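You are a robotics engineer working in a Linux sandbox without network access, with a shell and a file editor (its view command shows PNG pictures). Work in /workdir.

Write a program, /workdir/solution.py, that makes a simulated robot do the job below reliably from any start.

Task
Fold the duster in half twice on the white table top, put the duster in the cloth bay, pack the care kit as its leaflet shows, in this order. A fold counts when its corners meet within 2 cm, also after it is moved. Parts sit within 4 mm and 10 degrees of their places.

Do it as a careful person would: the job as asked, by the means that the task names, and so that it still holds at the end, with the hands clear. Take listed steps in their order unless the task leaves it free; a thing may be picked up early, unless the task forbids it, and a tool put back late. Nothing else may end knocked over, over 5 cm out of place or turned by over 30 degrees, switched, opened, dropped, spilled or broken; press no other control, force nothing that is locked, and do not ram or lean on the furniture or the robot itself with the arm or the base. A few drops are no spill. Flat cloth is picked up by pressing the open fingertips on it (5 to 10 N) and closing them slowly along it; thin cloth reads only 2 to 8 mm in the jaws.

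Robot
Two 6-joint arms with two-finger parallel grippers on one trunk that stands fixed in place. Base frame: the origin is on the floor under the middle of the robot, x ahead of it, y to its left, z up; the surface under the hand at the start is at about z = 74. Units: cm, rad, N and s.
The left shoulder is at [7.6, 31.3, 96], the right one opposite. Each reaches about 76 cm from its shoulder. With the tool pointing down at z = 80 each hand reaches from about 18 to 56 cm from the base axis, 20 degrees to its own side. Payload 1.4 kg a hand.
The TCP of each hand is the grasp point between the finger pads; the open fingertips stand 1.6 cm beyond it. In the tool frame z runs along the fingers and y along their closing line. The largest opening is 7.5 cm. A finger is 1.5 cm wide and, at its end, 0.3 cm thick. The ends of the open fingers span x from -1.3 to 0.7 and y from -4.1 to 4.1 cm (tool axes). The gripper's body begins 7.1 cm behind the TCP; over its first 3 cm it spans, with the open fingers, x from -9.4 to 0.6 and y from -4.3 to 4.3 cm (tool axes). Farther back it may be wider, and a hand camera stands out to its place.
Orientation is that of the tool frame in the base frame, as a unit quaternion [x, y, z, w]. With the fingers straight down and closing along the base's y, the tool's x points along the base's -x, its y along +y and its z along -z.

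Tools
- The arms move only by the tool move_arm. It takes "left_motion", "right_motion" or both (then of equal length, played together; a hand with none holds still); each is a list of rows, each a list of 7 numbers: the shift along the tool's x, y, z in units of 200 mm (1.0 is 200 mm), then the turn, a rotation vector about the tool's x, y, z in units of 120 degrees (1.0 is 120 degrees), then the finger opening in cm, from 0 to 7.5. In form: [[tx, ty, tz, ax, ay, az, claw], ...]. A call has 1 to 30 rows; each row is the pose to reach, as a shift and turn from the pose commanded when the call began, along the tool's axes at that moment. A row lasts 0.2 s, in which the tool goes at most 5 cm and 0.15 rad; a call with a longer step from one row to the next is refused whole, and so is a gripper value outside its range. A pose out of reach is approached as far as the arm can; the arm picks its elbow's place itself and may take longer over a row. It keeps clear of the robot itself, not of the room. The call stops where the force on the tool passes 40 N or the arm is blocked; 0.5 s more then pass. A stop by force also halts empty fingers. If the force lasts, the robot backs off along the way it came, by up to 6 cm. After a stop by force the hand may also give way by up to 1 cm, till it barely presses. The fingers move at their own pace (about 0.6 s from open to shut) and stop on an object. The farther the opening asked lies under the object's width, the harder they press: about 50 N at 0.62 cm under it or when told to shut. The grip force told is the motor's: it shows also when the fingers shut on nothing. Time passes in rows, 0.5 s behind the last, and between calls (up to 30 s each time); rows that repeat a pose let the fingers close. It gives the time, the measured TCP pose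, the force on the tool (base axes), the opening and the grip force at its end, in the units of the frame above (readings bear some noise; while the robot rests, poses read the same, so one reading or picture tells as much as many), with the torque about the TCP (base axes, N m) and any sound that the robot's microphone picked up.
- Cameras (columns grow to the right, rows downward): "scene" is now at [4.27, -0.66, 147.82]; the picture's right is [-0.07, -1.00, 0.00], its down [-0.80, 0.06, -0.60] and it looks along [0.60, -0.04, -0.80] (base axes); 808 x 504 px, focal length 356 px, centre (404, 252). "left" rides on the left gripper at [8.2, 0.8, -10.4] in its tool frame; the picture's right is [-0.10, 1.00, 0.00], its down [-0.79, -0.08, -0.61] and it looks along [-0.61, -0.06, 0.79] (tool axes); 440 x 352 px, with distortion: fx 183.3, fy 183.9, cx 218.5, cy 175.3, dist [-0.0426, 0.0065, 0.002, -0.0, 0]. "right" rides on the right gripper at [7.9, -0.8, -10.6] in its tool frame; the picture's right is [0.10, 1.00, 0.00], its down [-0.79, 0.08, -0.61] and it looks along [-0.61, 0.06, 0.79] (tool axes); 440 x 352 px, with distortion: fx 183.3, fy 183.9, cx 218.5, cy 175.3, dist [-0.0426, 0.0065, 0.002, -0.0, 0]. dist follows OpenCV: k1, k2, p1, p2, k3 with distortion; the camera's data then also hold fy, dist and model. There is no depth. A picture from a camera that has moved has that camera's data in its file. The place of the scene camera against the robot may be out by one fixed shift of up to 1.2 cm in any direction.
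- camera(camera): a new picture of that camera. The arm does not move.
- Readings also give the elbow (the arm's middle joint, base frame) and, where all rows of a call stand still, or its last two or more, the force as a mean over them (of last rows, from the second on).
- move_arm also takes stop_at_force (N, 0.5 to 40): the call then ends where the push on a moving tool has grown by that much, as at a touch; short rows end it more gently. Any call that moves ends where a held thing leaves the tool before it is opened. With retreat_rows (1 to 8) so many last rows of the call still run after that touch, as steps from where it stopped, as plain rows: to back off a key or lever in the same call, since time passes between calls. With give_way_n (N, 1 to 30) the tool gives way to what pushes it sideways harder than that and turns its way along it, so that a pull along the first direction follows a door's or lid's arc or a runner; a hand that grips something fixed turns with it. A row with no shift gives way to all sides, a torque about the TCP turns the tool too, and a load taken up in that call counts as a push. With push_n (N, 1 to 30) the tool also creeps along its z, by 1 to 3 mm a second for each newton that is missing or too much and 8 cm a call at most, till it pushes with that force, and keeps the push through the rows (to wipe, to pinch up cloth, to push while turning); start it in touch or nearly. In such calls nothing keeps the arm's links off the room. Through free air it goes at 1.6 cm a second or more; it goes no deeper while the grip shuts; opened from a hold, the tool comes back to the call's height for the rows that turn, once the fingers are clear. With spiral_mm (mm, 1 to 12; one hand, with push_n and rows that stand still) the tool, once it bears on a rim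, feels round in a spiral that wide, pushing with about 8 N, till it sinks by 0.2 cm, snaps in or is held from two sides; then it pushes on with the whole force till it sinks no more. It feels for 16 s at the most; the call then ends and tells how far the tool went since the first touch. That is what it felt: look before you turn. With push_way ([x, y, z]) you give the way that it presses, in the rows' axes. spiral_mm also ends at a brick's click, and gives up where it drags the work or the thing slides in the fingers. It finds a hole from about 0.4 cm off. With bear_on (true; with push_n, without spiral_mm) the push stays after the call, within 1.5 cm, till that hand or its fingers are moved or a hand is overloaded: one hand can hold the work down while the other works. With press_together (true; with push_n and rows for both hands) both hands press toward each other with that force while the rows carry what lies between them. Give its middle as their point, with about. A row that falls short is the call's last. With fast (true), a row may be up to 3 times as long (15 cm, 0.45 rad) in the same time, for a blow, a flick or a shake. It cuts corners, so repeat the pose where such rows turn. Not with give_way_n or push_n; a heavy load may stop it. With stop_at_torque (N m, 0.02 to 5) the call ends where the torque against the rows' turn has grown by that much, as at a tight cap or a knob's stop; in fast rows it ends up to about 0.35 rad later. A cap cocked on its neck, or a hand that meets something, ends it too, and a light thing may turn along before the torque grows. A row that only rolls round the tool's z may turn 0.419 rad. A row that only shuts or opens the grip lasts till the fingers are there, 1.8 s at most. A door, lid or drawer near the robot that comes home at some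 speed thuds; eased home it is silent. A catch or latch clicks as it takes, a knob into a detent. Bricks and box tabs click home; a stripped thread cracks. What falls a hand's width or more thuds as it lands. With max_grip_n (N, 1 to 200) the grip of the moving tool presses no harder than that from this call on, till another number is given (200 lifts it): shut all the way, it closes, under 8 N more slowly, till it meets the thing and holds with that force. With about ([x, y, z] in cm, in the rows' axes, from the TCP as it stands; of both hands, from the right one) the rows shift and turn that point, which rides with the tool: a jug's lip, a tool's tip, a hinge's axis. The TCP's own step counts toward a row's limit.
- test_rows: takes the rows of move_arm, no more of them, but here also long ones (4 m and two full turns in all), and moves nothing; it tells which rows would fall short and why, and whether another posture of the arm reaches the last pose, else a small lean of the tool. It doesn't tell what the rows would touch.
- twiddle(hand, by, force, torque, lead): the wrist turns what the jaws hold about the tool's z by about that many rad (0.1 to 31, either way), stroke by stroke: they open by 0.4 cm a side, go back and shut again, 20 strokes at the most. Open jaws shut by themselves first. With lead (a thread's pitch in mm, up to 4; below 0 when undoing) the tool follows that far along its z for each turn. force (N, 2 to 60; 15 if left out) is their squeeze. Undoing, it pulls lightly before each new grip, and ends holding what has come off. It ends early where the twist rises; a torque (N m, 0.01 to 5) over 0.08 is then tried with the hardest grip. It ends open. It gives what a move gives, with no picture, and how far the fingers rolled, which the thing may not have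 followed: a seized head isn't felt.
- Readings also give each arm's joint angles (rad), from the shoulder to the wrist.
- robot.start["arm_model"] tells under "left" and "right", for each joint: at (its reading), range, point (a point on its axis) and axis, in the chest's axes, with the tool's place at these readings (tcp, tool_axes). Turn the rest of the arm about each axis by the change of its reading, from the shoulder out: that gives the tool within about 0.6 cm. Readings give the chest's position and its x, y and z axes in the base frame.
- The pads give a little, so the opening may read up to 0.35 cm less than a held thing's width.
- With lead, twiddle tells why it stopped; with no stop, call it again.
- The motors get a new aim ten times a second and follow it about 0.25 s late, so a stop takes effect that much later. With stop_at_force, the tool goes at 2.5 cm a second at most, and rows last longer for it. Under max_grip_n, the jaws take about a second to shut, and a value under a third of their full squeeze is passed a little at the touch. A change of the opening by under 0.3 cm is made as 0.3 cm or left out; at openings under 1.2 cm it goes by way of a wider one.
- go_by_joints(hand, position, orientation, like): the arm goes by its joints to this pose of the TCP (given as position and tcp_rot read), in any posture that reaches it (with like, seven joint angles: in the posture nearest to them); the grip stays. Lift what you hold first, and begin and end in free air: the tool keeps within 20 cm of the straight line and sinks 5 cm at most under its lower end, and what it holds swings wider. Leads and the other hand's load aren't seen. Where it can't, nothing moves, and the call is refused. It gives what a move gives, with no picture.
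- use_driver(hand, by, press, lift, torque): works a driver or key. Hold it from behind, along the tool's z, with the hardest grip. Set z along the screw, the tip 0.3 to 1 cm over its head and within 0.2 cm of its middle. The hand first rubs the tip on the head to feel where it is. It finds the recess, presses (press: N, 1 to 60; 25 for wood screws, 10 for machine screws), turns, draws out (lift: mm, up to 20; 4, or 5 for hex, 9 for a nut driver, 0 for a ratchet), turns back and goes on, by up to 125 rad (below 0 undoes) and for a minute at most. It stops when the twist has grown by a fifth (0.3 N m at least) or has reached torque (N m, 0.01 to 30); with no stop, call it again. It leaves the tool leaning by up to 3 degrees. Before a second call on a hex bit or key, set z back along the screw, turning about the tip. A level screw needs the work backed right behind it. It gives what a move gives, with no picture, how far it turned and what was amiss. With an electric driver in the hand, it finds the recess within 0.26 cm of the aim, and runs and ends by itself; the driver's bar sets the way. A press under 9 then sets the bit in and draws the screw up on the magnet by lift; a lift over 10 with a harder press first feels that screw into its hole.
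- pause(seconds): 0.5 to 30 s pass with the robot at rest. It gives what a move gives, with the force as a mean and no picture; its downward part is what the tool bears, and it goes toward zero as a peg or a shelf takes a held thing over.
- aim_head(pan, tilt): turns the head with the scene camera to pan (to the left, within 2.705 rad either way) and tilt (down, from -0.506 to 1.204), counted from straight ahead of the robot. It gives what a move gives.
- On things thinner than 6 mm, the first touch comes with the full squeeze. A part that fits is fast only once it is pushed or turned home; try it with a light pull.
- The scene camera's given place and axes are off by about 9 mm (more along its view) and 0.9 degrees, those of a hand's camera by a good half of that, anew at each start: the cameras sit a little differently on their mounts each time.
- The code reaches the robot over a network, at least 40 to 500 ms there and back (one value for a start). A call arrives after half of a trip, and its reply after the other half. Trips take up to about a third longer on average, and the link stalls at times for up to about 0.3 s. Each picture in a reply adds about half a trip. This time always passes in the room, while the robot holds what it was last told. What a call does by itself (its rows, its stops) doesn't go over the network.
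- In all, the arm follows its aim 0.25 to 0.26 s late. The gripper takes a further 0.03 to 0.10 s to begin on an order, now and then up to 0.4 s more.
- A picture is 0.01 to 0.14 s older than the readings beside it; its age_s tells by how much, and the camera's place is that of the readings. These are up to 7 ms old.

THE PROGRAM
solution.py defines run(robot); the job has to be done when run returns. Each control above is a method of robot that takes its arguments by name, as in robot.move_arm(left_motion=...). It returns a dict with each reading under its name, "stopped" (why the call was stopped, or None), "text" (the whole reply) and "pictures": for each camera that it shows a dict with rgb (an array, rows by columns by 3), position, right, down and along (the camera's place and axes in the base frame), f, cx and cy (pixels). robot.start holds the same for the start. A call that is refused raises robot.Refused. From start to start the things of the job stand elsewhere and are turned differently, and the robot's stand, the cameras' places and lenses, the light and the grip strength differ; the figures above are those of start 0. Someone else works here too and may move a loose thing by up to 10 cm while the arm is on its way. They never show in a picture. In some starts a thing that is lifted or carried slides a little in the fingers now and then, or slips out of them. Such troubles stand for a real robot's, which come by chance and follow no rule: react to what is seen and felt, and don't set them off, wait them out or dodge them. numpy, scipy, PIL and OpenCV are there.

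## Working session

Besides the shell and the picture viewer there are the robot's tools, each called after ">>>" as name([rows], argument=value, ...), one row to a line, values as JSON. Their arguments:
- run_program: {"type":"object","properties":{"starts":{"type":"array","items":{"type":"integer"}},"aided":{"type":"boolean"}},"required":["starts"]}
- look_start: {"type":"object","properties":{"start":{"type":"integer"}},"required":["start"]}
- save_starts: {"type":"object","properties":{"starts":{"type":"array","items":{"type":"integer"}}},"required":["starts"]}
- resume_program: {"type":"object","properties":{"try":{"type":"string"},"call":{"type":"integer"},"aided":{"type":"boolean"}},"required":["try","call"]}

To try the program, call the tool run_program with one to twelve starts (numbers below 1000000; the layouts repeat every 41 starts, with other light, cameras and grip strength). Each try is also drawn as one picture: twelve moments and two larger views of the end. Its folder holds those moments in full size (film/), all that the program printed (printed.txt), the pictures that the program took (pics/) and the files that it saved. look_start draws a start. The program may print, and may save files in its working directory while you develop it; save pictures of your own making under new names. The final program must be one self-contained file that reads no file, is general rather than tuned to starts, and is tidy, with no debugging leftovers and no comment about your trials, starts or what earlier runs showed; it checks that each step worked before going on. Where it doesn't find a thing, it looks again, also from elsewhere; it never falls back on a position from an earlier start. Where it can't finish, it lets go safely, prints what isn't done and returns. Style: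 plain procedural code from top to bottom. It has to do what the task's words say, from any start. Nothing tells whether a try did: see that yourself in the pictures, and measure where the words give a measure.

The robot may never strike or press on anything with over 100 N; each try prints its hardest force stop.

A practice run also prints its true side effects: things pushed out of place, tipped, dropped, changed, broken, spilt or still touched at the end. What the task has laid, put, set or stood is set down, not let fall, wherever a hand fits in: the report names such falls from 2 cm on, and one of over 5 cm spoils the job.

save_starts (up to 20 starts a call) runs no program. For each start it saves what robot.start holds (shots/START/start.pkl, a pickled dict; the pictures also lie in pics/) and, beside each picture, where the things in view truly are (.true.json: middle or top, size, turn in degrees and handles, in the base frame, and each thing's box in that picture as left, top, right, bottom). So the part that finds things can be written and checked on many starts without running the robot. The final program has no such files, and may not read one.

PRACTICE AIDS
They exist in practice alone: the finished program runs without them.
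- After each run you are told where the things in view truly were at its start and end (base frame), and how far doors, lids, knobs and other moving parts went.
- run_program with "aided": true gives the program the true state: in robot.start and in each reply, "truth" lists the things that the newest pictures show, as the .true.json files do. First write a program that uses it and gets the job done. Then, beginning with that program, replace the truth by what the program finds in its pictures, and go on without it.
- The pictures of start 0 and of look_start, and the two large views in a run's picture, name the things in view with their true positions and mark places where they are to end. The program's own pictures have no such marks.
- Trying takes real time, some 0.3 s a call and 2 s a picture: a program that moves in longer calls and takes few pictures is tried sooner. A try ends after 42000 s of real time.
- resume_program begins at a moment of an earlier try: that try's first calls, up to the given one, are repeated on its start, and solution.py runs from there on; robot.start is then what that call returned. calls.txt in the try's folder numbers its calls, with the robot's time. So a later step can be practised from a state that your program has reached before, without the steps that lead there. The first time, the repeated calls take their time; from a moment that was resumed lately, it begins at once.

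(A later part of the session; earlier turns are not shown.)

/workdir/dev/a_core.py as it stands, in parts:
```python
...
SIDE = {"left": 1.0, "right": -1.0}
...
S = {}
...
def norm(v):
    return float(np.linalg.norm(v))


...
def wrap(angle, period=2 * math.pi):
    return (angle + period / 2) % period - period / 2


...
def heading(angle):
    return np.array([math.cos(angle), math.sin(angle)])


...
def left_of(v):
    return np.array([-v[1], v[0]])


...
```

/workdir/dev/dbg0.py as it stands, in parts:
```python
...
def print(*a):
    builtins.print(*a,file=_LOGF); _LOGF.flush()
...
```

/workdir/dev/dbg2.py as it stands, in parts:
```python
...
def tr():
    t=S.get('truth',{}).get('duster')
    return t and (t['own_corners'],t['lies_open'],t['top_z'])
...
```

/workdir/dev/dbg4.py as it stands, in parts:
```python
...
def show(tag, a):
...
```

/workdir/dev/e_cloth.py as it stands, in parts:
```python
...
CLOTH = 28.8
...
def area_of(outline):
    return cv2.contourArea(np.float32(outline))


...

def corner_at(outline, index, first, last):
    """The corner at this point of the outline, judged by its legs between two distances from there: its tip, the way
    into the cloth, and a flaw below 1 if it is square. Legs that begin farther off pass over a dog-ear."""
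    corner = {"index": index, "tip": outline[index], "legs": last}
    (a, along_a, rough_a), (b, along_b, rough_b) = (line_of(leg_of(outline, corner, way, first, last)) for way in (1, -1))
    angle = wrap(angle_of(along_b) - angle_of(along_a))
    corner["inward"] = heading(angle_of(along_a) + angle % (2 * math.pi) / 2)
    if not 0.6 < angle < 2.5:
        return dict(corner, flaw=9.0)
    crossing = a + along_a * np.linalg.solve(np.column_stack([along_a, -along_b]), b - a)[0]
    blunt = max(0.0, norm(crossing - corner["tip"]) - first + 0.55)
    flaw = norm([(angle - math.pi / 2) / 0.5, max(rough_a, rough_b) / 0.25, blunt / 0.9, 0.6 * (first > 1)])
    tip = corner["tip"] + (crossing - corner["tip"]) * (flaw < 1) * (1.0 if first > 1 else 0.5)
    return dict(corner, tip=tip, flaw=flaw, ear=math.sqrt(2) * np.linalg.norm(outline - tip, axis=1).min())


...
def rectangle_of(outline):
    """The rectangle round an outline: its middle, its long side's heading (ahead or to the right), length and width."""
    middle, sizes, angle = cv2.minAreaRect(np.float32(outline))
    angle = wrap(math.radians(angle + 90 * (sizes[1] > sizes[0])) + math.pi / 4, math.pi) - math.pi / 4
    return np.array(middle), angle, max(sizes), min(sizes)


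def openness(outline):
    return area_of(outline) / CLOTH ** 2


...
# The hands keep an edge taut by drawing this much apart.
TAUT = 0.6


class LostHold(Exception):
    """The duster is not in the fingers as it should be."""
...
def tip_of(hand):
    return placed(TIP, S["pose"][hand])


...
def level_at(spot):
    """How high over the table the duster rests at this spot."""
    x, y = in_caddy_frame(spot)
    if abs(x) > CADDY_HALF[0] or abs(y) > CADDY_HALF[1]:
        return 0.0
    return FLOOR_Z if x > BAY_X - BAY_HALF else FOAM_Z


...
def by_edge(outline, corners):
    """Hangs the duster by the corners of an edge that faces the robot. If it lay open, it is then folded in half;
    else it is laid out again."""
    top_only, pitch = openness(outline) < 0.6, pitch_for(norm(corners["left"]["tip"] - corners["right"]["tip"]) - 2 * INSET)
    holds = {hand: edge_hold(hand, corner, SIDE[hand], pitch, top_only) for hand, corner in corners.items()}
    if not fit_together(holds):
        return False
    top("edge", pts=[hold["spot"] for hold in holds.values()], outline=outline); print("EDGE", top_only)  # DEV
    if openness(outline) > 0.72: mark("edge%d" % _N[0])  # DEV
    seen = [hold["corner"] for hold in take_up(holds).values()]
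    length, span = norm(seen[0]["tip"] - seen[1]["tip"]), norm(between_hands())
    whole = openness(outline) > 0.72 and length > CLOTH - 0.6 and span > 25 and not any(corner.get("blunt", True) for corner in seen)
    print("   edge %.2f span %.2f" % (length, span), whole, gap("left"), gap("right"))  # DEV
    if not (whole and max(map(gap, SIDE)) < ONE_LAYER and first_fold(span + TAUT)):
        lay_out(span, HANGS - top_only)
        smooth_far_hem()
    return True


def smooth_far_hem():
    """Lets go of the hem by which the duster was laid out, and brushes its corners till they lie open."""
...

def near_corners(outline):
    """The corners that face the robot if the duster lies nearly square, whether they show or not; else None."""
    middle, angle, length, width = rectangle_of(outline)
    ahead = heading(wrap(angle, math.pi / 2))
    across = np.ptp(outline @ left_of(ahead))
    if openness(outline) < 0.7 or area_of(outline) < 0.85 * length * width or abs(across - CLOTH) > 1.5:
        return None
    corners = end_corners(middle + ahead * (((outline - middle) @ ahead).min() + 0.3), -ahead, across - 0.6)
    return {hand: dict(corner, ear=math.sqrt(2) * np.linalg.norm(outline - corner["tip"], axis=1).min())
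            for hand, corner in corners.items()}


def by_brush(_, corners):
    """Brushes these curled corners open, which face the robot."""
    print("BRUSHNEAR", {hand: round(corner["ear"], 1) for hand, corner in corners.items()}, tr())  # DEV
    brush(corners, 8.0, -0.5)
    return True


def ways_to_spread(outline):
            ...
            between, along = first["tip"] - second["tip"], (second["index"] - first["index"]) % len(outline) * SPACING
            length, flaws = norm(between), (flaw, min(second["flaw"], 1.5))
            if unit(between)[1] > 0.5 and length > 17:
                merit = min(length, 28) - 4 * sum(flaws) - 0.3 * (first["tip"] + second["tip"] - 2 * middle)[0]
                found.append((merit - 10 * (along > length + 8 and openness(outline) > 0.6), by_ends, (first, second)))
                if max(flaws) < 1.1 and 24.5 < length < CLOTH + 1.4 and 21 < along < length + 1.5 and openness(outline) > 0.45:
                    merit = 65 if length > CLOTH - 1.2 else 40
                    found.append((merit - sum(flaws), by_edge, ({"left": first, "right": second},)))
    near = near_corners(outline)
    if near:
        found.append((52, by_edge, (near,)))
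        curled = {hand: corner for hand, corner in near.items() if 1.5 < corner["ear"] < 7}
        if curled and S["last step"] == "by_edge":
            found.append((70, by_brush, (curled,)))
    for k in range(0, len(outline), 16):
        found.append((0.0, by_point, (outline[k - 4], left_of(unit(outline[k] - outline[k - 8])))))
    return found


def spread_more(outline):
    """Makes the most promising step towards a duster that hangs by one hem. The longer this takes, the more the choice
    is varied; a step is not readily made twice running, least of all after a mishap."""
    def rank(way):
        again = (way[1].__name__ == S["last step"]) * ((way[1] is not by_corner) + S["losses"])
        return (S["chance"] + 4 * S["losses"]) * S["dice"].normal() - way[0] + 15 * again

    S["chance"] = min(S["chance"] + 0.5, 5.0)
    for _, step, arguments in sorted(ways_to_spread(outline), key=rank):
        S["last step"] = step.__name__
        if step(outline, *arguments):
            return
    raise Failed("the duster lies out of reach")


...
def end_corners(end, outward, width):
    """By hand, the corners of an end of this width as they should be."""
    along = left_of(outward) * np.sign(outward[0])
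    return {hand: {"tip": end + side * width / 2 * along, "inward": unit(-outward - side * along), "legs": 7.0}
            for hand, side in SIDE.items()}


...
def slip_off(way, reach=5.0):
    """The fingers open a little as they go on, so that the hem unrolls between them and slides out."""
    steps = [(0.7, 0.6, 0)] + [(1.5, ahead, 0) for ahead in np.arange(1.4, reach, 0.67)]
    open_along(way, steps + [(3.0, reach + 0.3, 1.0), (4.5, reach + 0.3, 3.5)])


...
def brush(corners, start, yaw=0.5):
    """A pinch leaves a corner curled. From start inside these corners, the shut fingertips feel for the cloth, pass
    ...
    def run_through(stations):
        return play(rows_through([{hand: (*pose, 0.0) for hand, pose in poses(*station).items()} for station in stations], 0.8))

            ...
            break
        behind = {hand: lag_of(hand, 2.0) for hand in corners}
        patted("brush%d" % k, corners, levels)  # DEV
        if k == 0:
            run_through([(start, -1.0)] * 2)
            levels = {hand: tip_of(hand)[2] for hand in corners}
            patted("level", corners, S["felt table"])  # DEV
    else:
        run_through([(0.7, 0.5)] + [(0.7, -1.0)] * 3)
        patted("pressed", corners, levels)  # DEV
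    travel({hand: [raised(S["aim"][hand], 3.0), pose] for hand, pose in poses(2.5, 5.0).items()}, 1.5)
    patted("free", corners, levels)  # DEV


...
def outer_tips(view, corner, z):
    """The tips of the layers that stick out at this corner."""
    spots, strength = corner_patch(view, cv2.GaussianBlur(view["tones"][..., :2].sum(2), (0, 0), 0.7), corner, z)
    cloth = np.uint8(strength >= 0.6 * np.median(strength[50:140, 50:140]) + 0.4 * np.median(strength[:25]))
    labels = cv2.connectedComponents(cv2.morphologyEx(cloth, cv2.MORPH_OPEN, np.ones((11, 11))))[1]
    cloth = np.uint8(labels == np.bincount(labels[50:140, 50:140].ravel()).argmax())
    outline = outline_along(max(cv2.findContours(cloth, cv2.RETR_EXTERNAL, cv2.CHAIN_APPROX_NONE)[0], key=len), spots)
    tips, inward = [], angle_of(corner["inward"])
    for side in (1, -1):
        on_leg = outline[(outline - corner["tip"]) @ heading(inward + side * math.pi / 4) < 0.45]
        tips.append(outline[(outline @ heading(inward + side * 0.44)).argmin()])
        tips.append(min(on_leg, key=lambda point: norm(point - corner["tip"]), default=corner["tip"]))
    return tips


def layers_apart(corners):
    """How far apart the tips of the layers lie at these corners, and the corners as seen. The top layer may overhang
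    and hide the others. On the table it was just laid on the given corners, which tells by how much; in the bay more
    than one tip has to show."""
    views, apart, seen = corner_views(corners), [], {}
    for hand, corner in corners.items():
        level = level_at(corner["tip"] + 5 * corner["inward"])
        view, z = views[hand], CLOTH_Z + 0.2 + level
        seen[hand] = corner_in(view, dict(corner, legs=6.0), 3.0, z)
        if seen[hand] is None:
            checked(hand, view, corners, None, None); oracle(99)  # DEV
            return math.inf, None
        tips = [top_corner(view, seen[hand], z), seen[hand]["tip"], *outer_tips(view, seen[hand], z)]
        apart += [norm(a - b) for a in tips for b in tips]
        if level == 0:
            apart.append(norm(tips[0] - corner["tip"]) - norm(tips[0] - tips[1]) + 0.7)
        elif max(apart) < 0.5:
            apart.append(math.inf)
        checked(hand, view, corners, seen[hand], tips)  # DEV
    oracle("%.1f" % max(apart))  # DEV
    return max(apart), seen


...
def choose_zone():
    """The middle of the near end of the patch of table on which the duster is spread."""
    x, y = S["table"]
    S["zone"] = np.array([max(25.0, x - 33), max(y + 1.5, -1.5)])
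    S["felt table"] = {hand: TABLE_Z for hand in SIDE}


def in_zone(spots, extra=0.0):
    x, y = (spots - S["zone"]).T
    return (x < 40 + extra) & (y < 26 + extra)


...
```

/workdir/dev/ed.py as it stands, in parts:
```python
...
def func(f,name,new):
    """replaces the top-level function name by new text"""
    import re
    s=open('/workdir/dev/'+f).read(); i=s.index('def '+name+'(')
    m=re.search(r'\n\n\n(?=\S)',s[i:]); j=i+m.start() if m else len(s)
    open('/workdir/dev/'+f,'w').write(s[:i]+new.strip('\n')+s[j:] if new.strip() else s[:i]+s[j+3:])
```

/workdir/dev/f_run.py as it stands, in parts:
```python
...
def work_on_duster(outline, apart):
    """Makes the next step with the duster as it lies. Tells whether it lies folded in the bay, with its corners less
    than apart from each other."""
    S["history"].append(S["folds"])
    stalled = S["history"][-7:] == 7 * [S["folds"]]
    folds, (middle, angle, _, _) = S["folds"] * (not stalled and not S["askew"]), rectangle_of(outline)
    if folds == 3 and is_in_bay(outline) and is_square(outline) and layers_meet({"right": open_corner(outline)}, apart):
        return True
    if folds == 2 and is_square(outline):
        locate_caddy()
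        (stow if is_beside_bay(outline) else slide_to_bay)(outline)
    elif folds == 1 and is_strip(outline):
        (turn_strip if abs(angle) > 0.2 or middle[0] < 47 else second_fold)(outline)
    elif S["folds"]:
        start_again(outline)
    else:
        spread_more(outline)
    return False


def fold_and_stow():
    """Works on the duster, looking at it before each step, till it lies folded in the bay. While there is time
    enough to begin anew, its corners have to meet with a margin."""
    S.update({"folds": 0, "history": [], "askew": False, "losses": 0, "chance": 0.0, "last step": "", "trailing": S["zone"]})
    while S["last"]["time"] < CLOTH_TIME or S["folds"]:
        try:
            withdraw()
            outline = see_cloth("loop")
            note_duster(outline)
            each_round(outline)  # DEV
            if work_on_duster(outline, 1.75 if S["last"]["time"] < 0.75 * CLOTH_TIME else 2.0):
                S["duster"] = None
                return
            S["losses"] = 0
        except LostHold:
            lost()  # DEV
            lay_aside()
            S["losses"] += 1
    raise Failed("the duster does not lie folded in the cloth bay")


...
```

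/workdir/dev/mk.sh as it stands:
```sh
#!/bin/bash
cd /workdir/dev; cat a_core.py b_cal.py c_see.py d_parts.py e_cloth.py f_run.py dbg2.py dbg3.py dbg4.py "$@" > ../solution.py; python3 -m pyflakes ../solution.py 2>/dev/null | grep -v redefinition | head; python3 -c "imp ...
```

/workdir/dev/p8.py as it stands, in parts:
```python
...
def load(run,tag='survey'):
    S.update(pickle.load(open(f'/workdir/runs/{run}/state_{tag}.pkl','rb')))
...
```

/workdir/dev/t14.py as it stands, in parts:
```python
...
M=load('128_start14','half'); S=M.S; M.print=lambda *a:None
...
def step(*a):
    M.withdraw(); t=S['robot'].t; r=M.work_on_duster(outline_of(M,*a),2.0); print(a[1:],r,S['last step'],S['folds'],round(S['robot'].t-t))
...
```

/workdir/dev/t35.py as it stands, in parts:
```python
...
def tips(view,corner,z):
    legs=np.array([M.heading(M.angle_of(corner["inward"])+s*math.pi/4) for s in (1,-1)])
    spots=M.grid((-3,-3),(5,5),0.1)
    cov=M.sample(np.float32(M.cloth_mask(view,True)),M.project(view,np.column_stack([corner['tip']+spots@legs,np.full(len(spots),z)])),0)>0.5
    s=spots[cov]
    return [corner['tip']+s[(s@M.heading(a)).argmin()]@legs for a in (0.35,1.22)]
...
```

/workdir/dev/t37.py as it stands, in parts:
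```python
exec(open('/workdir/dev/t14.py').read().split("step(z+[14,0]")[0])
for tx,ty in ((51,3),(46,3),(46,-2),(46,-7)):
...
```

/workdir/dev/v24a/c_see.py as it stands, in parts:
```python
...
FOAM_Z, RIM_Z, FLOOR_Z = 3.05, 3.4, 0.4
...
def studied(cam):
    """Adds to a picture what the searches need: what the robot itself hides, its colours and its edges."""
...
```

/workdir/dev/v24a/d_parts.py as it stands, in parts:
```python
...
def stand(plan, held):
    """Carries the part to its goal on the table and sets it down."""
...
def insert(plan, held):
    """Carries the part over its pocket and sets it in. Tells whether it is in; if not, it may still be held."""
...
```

View /tmp/m.png

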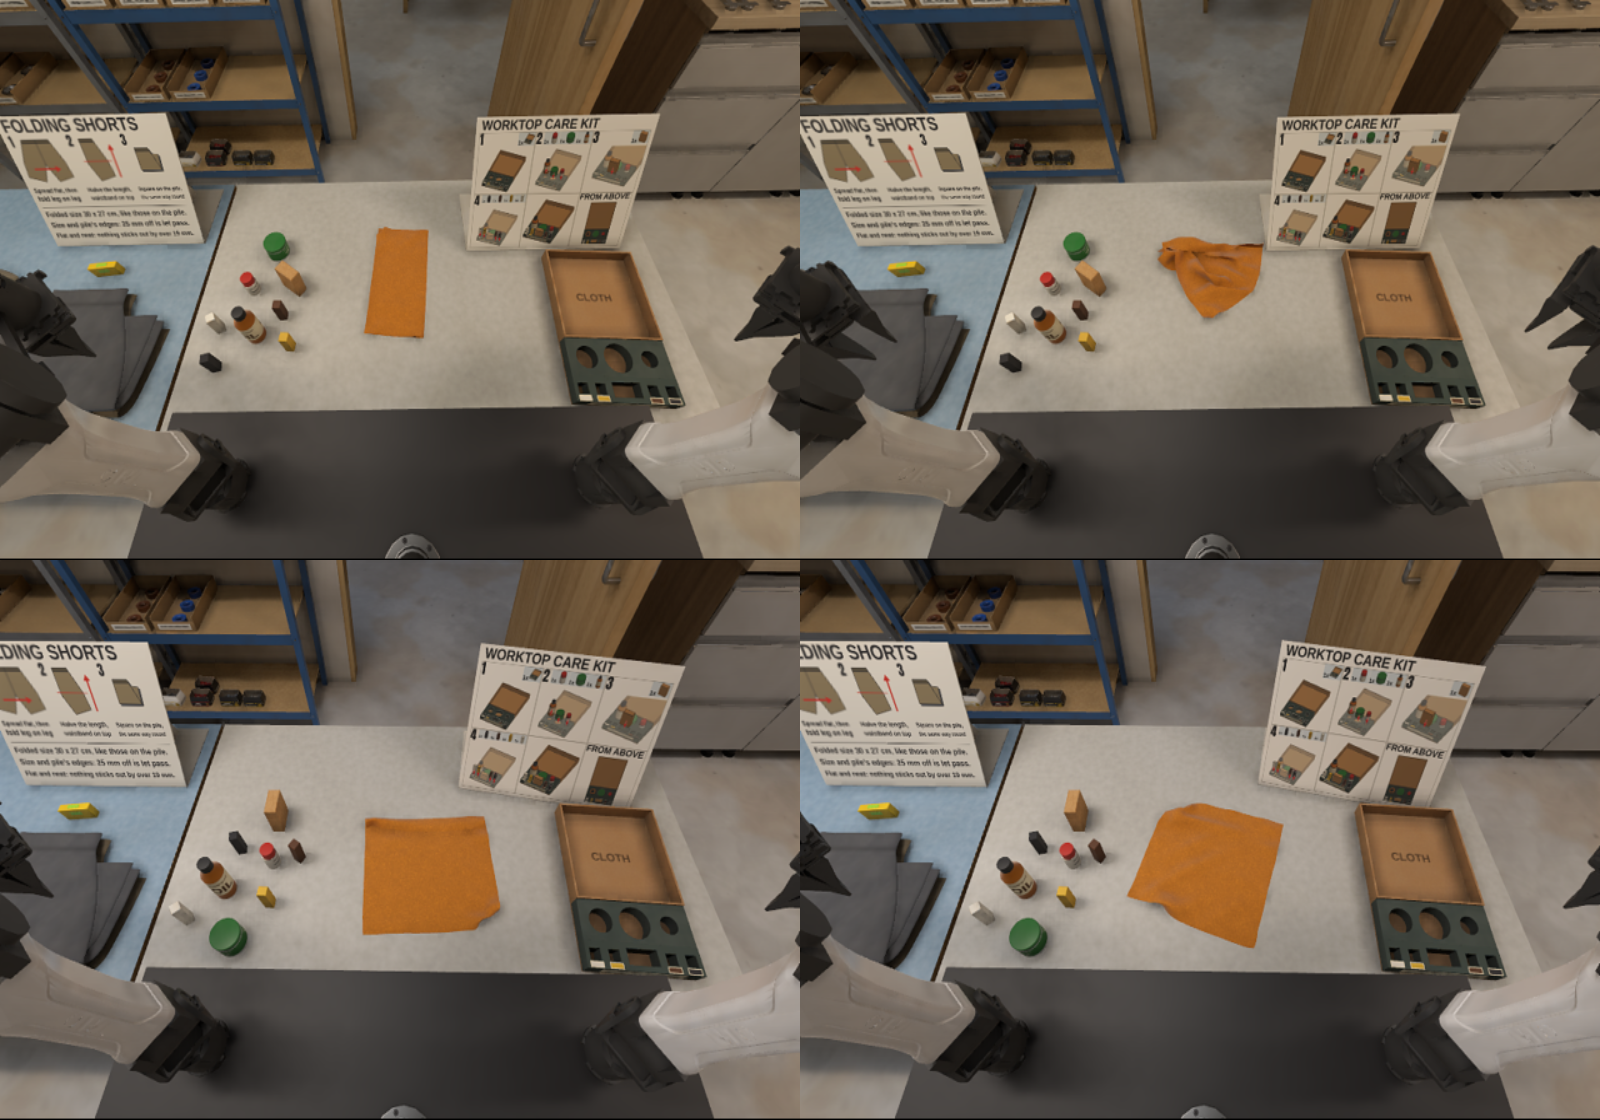

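```bash
cd /workdir/dev && mkdir -p v24 && cp a_core.py b_cal.py c_see.py d_parts.py e_cloth.py f_run.py v24/ && cat > /tmp/e.py <<'EOF'
import sys; sys.path.insert(0,'/workdir/dev'); from ed import *
f='e_cloth.py'
func(f,'smooth_far_hem','''def let_hem_go():
    """Lets go of the hem by which the duster was laid out. The corners are then due to be brushed."""
    slip_off(heading(0), min(5.0, leaflet_x() - tip_of("right")[0]))
    S["ears"] = {(end, hand): (least, 9.0) for end, least in (("far", 0.0), ("near", EAR)) for hand in SIDE}
''')
s=open(f).read().replace('smooth_far_hem()','let_hem_go()'); open(f,'w').write(s)
func(f,'near_corners','''def square_corners(outline):
    """By end and hand, the corners of a duster that lies nearly square, whether they show or not; else none."""
    middle, angle, length, width = rectangle_of(outline)
    ahead = heading(wrap(angle, math.pi / 2))
    across = np.ptp(outline @ left_of(ahead))
    if openness(outline) < 0.7 or area_of(outline) < 0.85 * length * width or abs(across - CLOTH) > 1.5:
        return {}
    near = middle + ahead * (((outline - middle) @ ahead).min() + 0.3)
    ends = {"far": end_corners(near + ahead * CLOTH, ahead, across - 0.4), "near": end_corners(near, -ahead, across - 0.4)}
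    return {end: {hand: dict(corner, ear=ear_at(outline, corner["tip"])) for hand, corner in corners.items()}
            for end, corners in ends.items()}
''')
func(f,'by_brush','''def brush_ears(outline):
    """Brushes the corners that are due at one end; each is due again while its dog-ear shrinks. Tells whether any was."""
    for end, corners in square_corners(outline).items() if S["ears"] else ():
        due = {hand: corner for hand, corner in corners.items() if S["ears"][end, hand][0] < corner["ear"] < S["ears"][end, hand][1]}
        for hand, corner in due.items():
            S["ears"][end, hand] = (EAR, corner["ear"] - 0.4)
            corner["tip"][0] = min(corner["tip"][0], leaflet_x() + 0.3 if hand == "right" else math.inf)
        if due:
            print("BRUSH" + end.upper(), {hand: round(corner["ear"], 1) for hand, corner in due.items()}, tr())  # DEV
            brush(due, *((13.0, 0.5) if end == "far" else (8.0, -0.5)))
            S["last step"] = "brush"
            return True
    return False
''')
sub(f,'''    near = near_corners(outline)
    if near:
        found.append((52, by_edge, (near,)))
        curled = {hand: corner for hand, corner in near.items() if 1.5 < corner["ear"] < 7}
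        if curled and S["last step"] == "by_edge":
            found.append((70, by_brush, (curled,)))
''','''    if square_corners(outline):
        found.append((52, by_edge, (square_corners(outline)["near"],)))
''')
sub(f,'''    S["chance"] = min(S["chance"] + 0.5, 5.0)
''','''    S.update(chance=min(S["chance"] + 0.5, 5.0), ears={})
''')
sub(f,'''ear=math.sqrt(2) * np.linalg.norm(outline - tip, axis=1).min())''','''ear=ear_at(outline, tip))''')
sub(f,'''def corner_at(outline, index''','''def ear_at(outline, tip):
    """The length of the legs of the dog-ear that the outline lacks at this tip."""
    return math.sqrt(2) * np.linalg.norm(outline - tip, axis=1).min()


def corner_at(outline, index''')
sub(f,'''TAUT = 0.6
''','''TAUT = 0.6
# A dog-ear shows to the head from this size on.
EAR = 1.9
''')
sub(f,'''        run_through([(0.7, 0.5)] + [(0.7, -1.0)] * 3)
''','''        run_through([(0.2, 0.5)] + [(0.2, -1.0)] * 3 + [(0.2, 2.4), (1.0, 2.4)] + [(1.0, -1.0)] * 3)
''')
sub(f,'''def in_zone(''','''def leaflet_x():
    """How far ahead the right hand may go on the table before it meets the leaflet's stand."""
    return S["table"][0] + 9


def in_zone(''')
sub(f,'''    and hide the others. On the table it was just laid on the given corners, which tells by how much; in the bay more
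    than one tip has to show."""''','''    and hide the others. On the table it was just laid on the given corners, which tells by how much. In the bay the
    given corner encloses all layers, and more than one tip has to show."""''')
sub(f,'''        elif max(apart) < 0.5:
            apart.append(math.inf)
''','''        else:
            apart.append(1.15 * norm(tips[0] - corner["tip"]))
            apart.append(math.inf if max(apart) < 0.5 else 0.0)
''')
sub(f,'''        tips.append(min(on_leg, key=lambda point: norm(point - corner["tip"]), default=corner["tip"]))
    return tips
''','''        tips.append(min(on_leg, key=lambda point: norm(point - corner["tip"]), default=corner["tip"]))
    eye = view["pose"][0]
    return [tip for tip in tips if level_at(tip + (eye[:2] - tip) * RIM_Z / (eye[2] - z)) < FOAM_Z]
''')
sub(f,'''    """The tips of the layers that stick out at this corner."""''','''    """The tips of the layers that stick out at this corner, but not where the bay's rim cuts the outline."""''')
sub('f_run.py','''"last step": "", "trailing": S["zone"]})''','''"last step": "", "ears": {},
              "trailing": S["zone"]})''')
EOF
python3 /tmp/e.py && ./mk.sh l2.py && python3 undefined.py 1; cat t41.py; python3 t41.py '2[01][35]*/v*chk3*.pkl' 2>&1 | tail -24; cat t37.py | head -40; cat s2.py
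```

```text
undefined set()
unused ['brush_ears', 'snap', 'dist', 'resume', 'variant', 'side_view', 'samples1', 'samples2', 'ironed', 'samples2', 'packet_views', 'samples1', 'hanging', 'more_views', 'samples3', 'tent'] []
from t34 import *
import glob
M.checked=lambda *a:None; M.oracle=lambda *a:None
for f in sorted(glob.glob('/workdir/runs/205_start6[03]/v*chk[23]*.pkl')):
    d=pickle.load(open(f,'rb')); S.update(d['S']); view=M.studied(d['view'])
    M.corner_views=lambda c:{view['name']:view}
    print(f[-30:],M.layers_apart(d['S']['far'])[0])
/205_start60/v143_chk2left.pkl 2.7306288064177897
205_start60/v152_chk3right.pkl inf
/205_start63/v060_chk2left.pkl 1.115671198078634
205_start63/v069_chk3right.pkl 0.851469318296326
/205_start63/v171_chk2left.pkl 1.8553975315279523
205_start63/v180_chk3right.pkl 0.7972799294225791
exec(open('/workdir/dev/t14.py').read().split("step(z+[14,0]")[0])
for tx,ty in ((51,3),(46,3),(46,-2),(46,-7)):
    S['table']=np.array([tx,ty],float); M.choose_zone(); S['caddy']=(np.array([tx-12.9,ty-32.5,74]),np.eye(3)); S['parts']={}
    y=max(-1.5,ty+56-tx); print(tx,ty,y)
    S.update(folds=1,askew=False)
    step(np.array([36,max(.5,S['zone'][1])]),-1.57,29,14.5)
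    print(S['pose']['left'][0],S['pose']['right'][0])
    M.see_cloth=lambda tag='':outline_of(M,np.array([49,y]),0,29,14.5)
    step(np.array([49,y]),0,29,14.5)
    step(np.array([35,y]),0,14.6,14.5)
"""s2.py run_glob: compact story of each start"""
import sys,glob,re
for d in sorted(glob.glob('/workdir/runs/'+sys.argv[1]),key=lambda d:int(d.split('start')[-1])):
    L=open(d+'/log.txt').read().split('\n'); out=d.split('start')[-1]+':'; D=[0]*6
    for l in L:
        m=re.search(r'top (\d+) loop .*?\]\], ([\d.]+), ([\d.]+)\) area (\d+) \[(.*)\]',l)
        if m: out+=' %s=%d'%(m[1],float(m[2])*100); D=sorted(map(float,m[5].split(',')))
        m=re.search(r' (BRUSHNEAR|TURN|APEX|ENDS|TRAIL|EDGE|LOST|REJECTED|FAILED|UNFOLD|FAR)\b',l)
        if m: out+={'BRUSHNEAR':' B','TURN':' U','APEX':'+A','ENDS':' N','TRAIL':' T','EDGE':' E'+'t'*('True' in l),'UNFOLD':' unf','FAR':' f','LOST':' lost:'+''.join(re.findall(r"'(\w+)'",l)[-2:-1]),'REJECTED':' rej(%.1f %.1f %.1f)'%(D[0],D[1],D[-1]),'FAILED':' FAILED'+l.split('FAILED')[-1]}[m[1]]
        if ' FOLDED' in l: out+=' FOLDED@%d'%float(l.split()[0])+l.split('FOLDED')[1]
        if ' VERDICT' in l and ' VERDICT 1' not in l: out+=' [%s/%.1f]'%(l.split()[3],max(map(float,l[l.index('[')+1:-1].split(','))))
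        if ' RELEASED' in l: out+=' REL'+l.split('max')[-1]
        if ' TURNED' in l: out+=' TURNED(%.1f %.1f)'%(D[0],D[1])
        if ' PACKET' in l: out+=' PACKET(%.1f)'%D[-1]
        if ' INBAY' in l: out+=' BAY(%.1f)@%d'%(D[-1],float(l.split()[0]))
        if 'PLAY' in l and 'left the tool' not in l and not out.endswith('!'): out+=' '+('arm' if 'other arm' in l else 'body' if 'body' in l else 'force' if 'force' in l else '?')+'!'
    try:
        if 'Traceback' in open(d+'/printed.txt').read(): out+=' CRASH'
    except OSError: pass
    print(out)
```

```bash
cd /workdir/dev && cat > /tmp/e.py <<'EOF'
import sys; sys.path.insert(0,'/workdir/dev'); from ed import *
sub('f_run.py','''    else:
        spread_more(outline)''','''    elif not brush_ears(outline):
        spread_more(outline)''')
sub('s2.py',"(BRUSHNEAR|","(BRUSHFAR|BRUSHNEAR|"); sub('s2.py',"'BRUSHNEAR':' B',","'BRUSHNEAR':' Bn','BRUSHFAR':' Bf',")
EOF
python3 /tmp/e.py; ./mk.sh l2.py; cat > t41.py <<'EOF'
from t34 import *
M.checked=lambda *a:None; M.oracle=lambda *a:None; R=[]
for f in sorted(glob.glob('/workdir/runs/'+sys.argv[1])):
    d=pickle.load(open(f,'rb')); S.update(d['S']); view=M.studied(d['view'])
    if not d['truth']: continue
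    M.corner_views=lambda c:{view['name']:view}; C=np.array(d['truth'][0])
    R.append('%.1f %.2f %s'%(np.linalg.norm(C[:,None]-C,axis=2).max(),M.layers_apart(d['S']['far'])[0],f[-28:-14]))
print('\n'.join(sorted(R)))
EOF
python3 t41.py '2[01][35]*/v*chk3*.pkl'; cat t14.py; cat > t44.py <<'EOF'
exec(open('/workdir/dev/t14.py').read().split("step(z+[14,0]")[0])
for tx,ty in ((46,-7),(66,-2),(61,3),(51,-17)):
    S['table']=np.array([tx,ty],float); M.choose_zone(); S['caddy']=(np.array([tx-12.9,ty-32.5,74]),np.eye(3)); S['parts']={}
    S.update(folds=0,askew=False,ears={(e,h):(0,9) for e in('far','near') for h in M.SIDE})
    for k in range(2): step(S['zone']+[17,0],-0.1*k,29.6,29.6); print(S['ears'])
EOF
python3 t44.py 2>&1 | grep -v "pat " | tail -40 | cut -c1-200
```

```text
0.4 1.03 _start101/v140
0.5 1.05 3_start91/v159
0.8 0.65 3_start99/v245
0.8 0.85 5_start63/v069
0.9 0.58 3_start95/v169
0.9 0.78 3_start95/v077
0.9 1.03 3_start99/v153
1.0 0.80 5_start63/v180
1.0 0.98 _start109/v181
1.1 1.13 _start109/v116
1.3 1.39 _start104/v136
1.3 1.64 5_start61/v229
1.5 1.55 _start104/v133
1.6 1.35 3_start99/v150
1.7 1.62 5_start59/v068
1.7 1.76 _start112/v215
1.8 1.69 _start112/v218
2.2 1.80 _start101/v070
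2.5 3.40 5_start50/v178
2.8 inf 5_start60/v152
3.0 2.81 5_start70/v105
4.5 0.93 3_start99/v076
from mock import *
M=load('128_start14','half'); S=M.S; M.print=lambda *a:None
M.layers_apart=lambda c,*a:M.corner_views(c) and (1.9,c); M.top=lambda *a,**k:None; M.mark=lambda t:None
M.locate_caddy=M.show=M.watch=M.patted=lambda *a,**k:None
S.update({'dice': np.random.default_rng(0), 'history': [], 'losses': 0, 'askew': False, 'folds': 0, 'chance': 0.0, 'last step': '', 'trailing': S['zone']})
z=S['zone']; M.tr=lambda:([[0,0,74],[1,0,74],[0,1,74],[0,0,74.2]],1,1)
def step(*a):
    M.withdraw(); t=S['robot'].t; r=M.work_on_duster(outline_of(M,*a),2.0); print(a[1:],r,S['last step'],S['folds'],round(S['robot'].t-t))
M.see_cloth=lambda tag='':outline_of(M,z+[12,0],1.4,30,10)
step(z+[14,0],1.5,20,10)
step(z+[18,0],0.8,22,22)
step(z+[12,0],1.57,29,20)
step(z+[16,0],1.57,29,28.8)
step(np.array([36,0.5]),1.57,29,14.5)
step(np.array([49,0.5]),0,29,14.5)
step(np.array([36,0.5]),0,14.6,14.5)
step(M.beside_bay(),0,14.6,14.5)
step(M.placed(np.array([M.BAY_X,0,0]),S['caddy'])[:2],0,14.6,14.5)
S['folds']=1; S['askew']=True
step(np.array([36,0.5]),1.57,29,14.5)
(-0.0, 29.6, 29.6) False brush 0 21
{('far', 'left'): (1.9, np.float64(-0.11714713104612584)), ('far', 'right'): (1.9, np.float64(-0.11714713104612584)), ('near', 'left'): (0, 9), ('near', 'right'): (0, 9)}
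(-0.1, 29.6, 29.6) False brush 0 19
{('far', 'left'): (1.9, np.float64(-0.11714713104612584)), ('far', 'right'): (1.9, np.float64(-0.11714713104612584)), ('near', 'left'): (1.9, np.float64(-0.10873848568421662)), ('near', 'right'): (1.9
(-0.0, 29.6, 29.6) False brush 0 21
{('far', 'left'): (1.9, np.float64(-0.11714443374467648)), ('far', 'right'): (1.9, np.float64(-0.11714982834757343)), ('near', 'left'): (0, 9), ('near', 'right'): (0, 9)}
(-0.1, 29.6, 29.6) False brush 0 19
{('far', 'left'): (1.9, np.float64(-0.11714443374467648)), ('far', 'right'): (1.9, np.float64(-0.11714982834757343)), ('near', 'left'): (1.9, np.float64(-0.10873953172065443)), ('near', 'right'): (1.9
(-0.0, 29.6, 29.6) False brush 0 21
{('far', 'left'): (1.9, np.float64(-0.11714578239540141)), ('far', 'right'): (1.9, np.float64(-0.11714847969684983)), ('near', 'left'): (0, 9), ('near', 'right'): (0, 9)}
(-0.1, 29.6, 29.6) False brush 0 20
{('far', 'left'): (1.9, np.float64(-0.11714578239540141)), ('far', 'right'): (1.9, np.float64(-0.11714847969684983)), ('near', 'left'): (1.9, np.float64(-0.10874031188686373)), ('near', 'right'): (1.9
(-0.0, 29.6, 29.6) False brush 0 21
{('far', 'left'): (1.9, np.float64(-0.11714713104612584)), ('far', 'right'): (1.9, np.float64(-0.11714713104612584)), ('near', 'left'): (0, 9), ('near', 'right'): (0, 9)}
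(-0.1, 29.6, 29.6) False brush 0 19
{('far', 'left'): (1.9, np.float64(-0.11714713104612584)), ('far', 'right'): (1.9, np.float64(-0.11714713104612584)), ('near', 'left'): (1.9, np.float64(-0.10873848568421662)), ('near', 'right'): (1.9
```

```bash
cd /workdir/dev && cat > t45.py <<'EOF'
import sys,glob,re,cv2,numpy as np
ims=[]
for d in sorted(glob.glob('/workdir/runs/213*')):
    rel=[l.split('RELEASED')[1] for l in open(d+'/log.txt').read().splitlines() if 'RELEASED' in l]
    for f,r in zip(sorted(glob.glob(d+'/s*Ldown*')),rel):
        n=int(f.split('/s')[-1][:3]); g=glob.glob(d+'/s%03d_*'%(n-int(sys.argv[1])))[0]
        im=cv2.imread(g); im=cv2.resize(im[130:352,100:340],(320,296),interpolation=cv2.INTER_CUBIC)
        cv2.putText(im,d[-3:]+r.replace(' (','(')[-38:],(2,12),0,.4,(255,0,0),1); ims.append((float(r.split()[-1]),im))
ims=[i for _,i in sorted(ims,key=lambda a:a[0])]
while len(ims)%6: ims.append(ims[0]*0)
cv2.imwrite('/tmp/m.png',np.vstack([np.hstack(ims[i:i+6]) for i in range(0,len(ims),6)])); print(g)
EOF
python3 t45.py 6
```

```text
/workdir/runs/213_start99/s224_Llay.png
```

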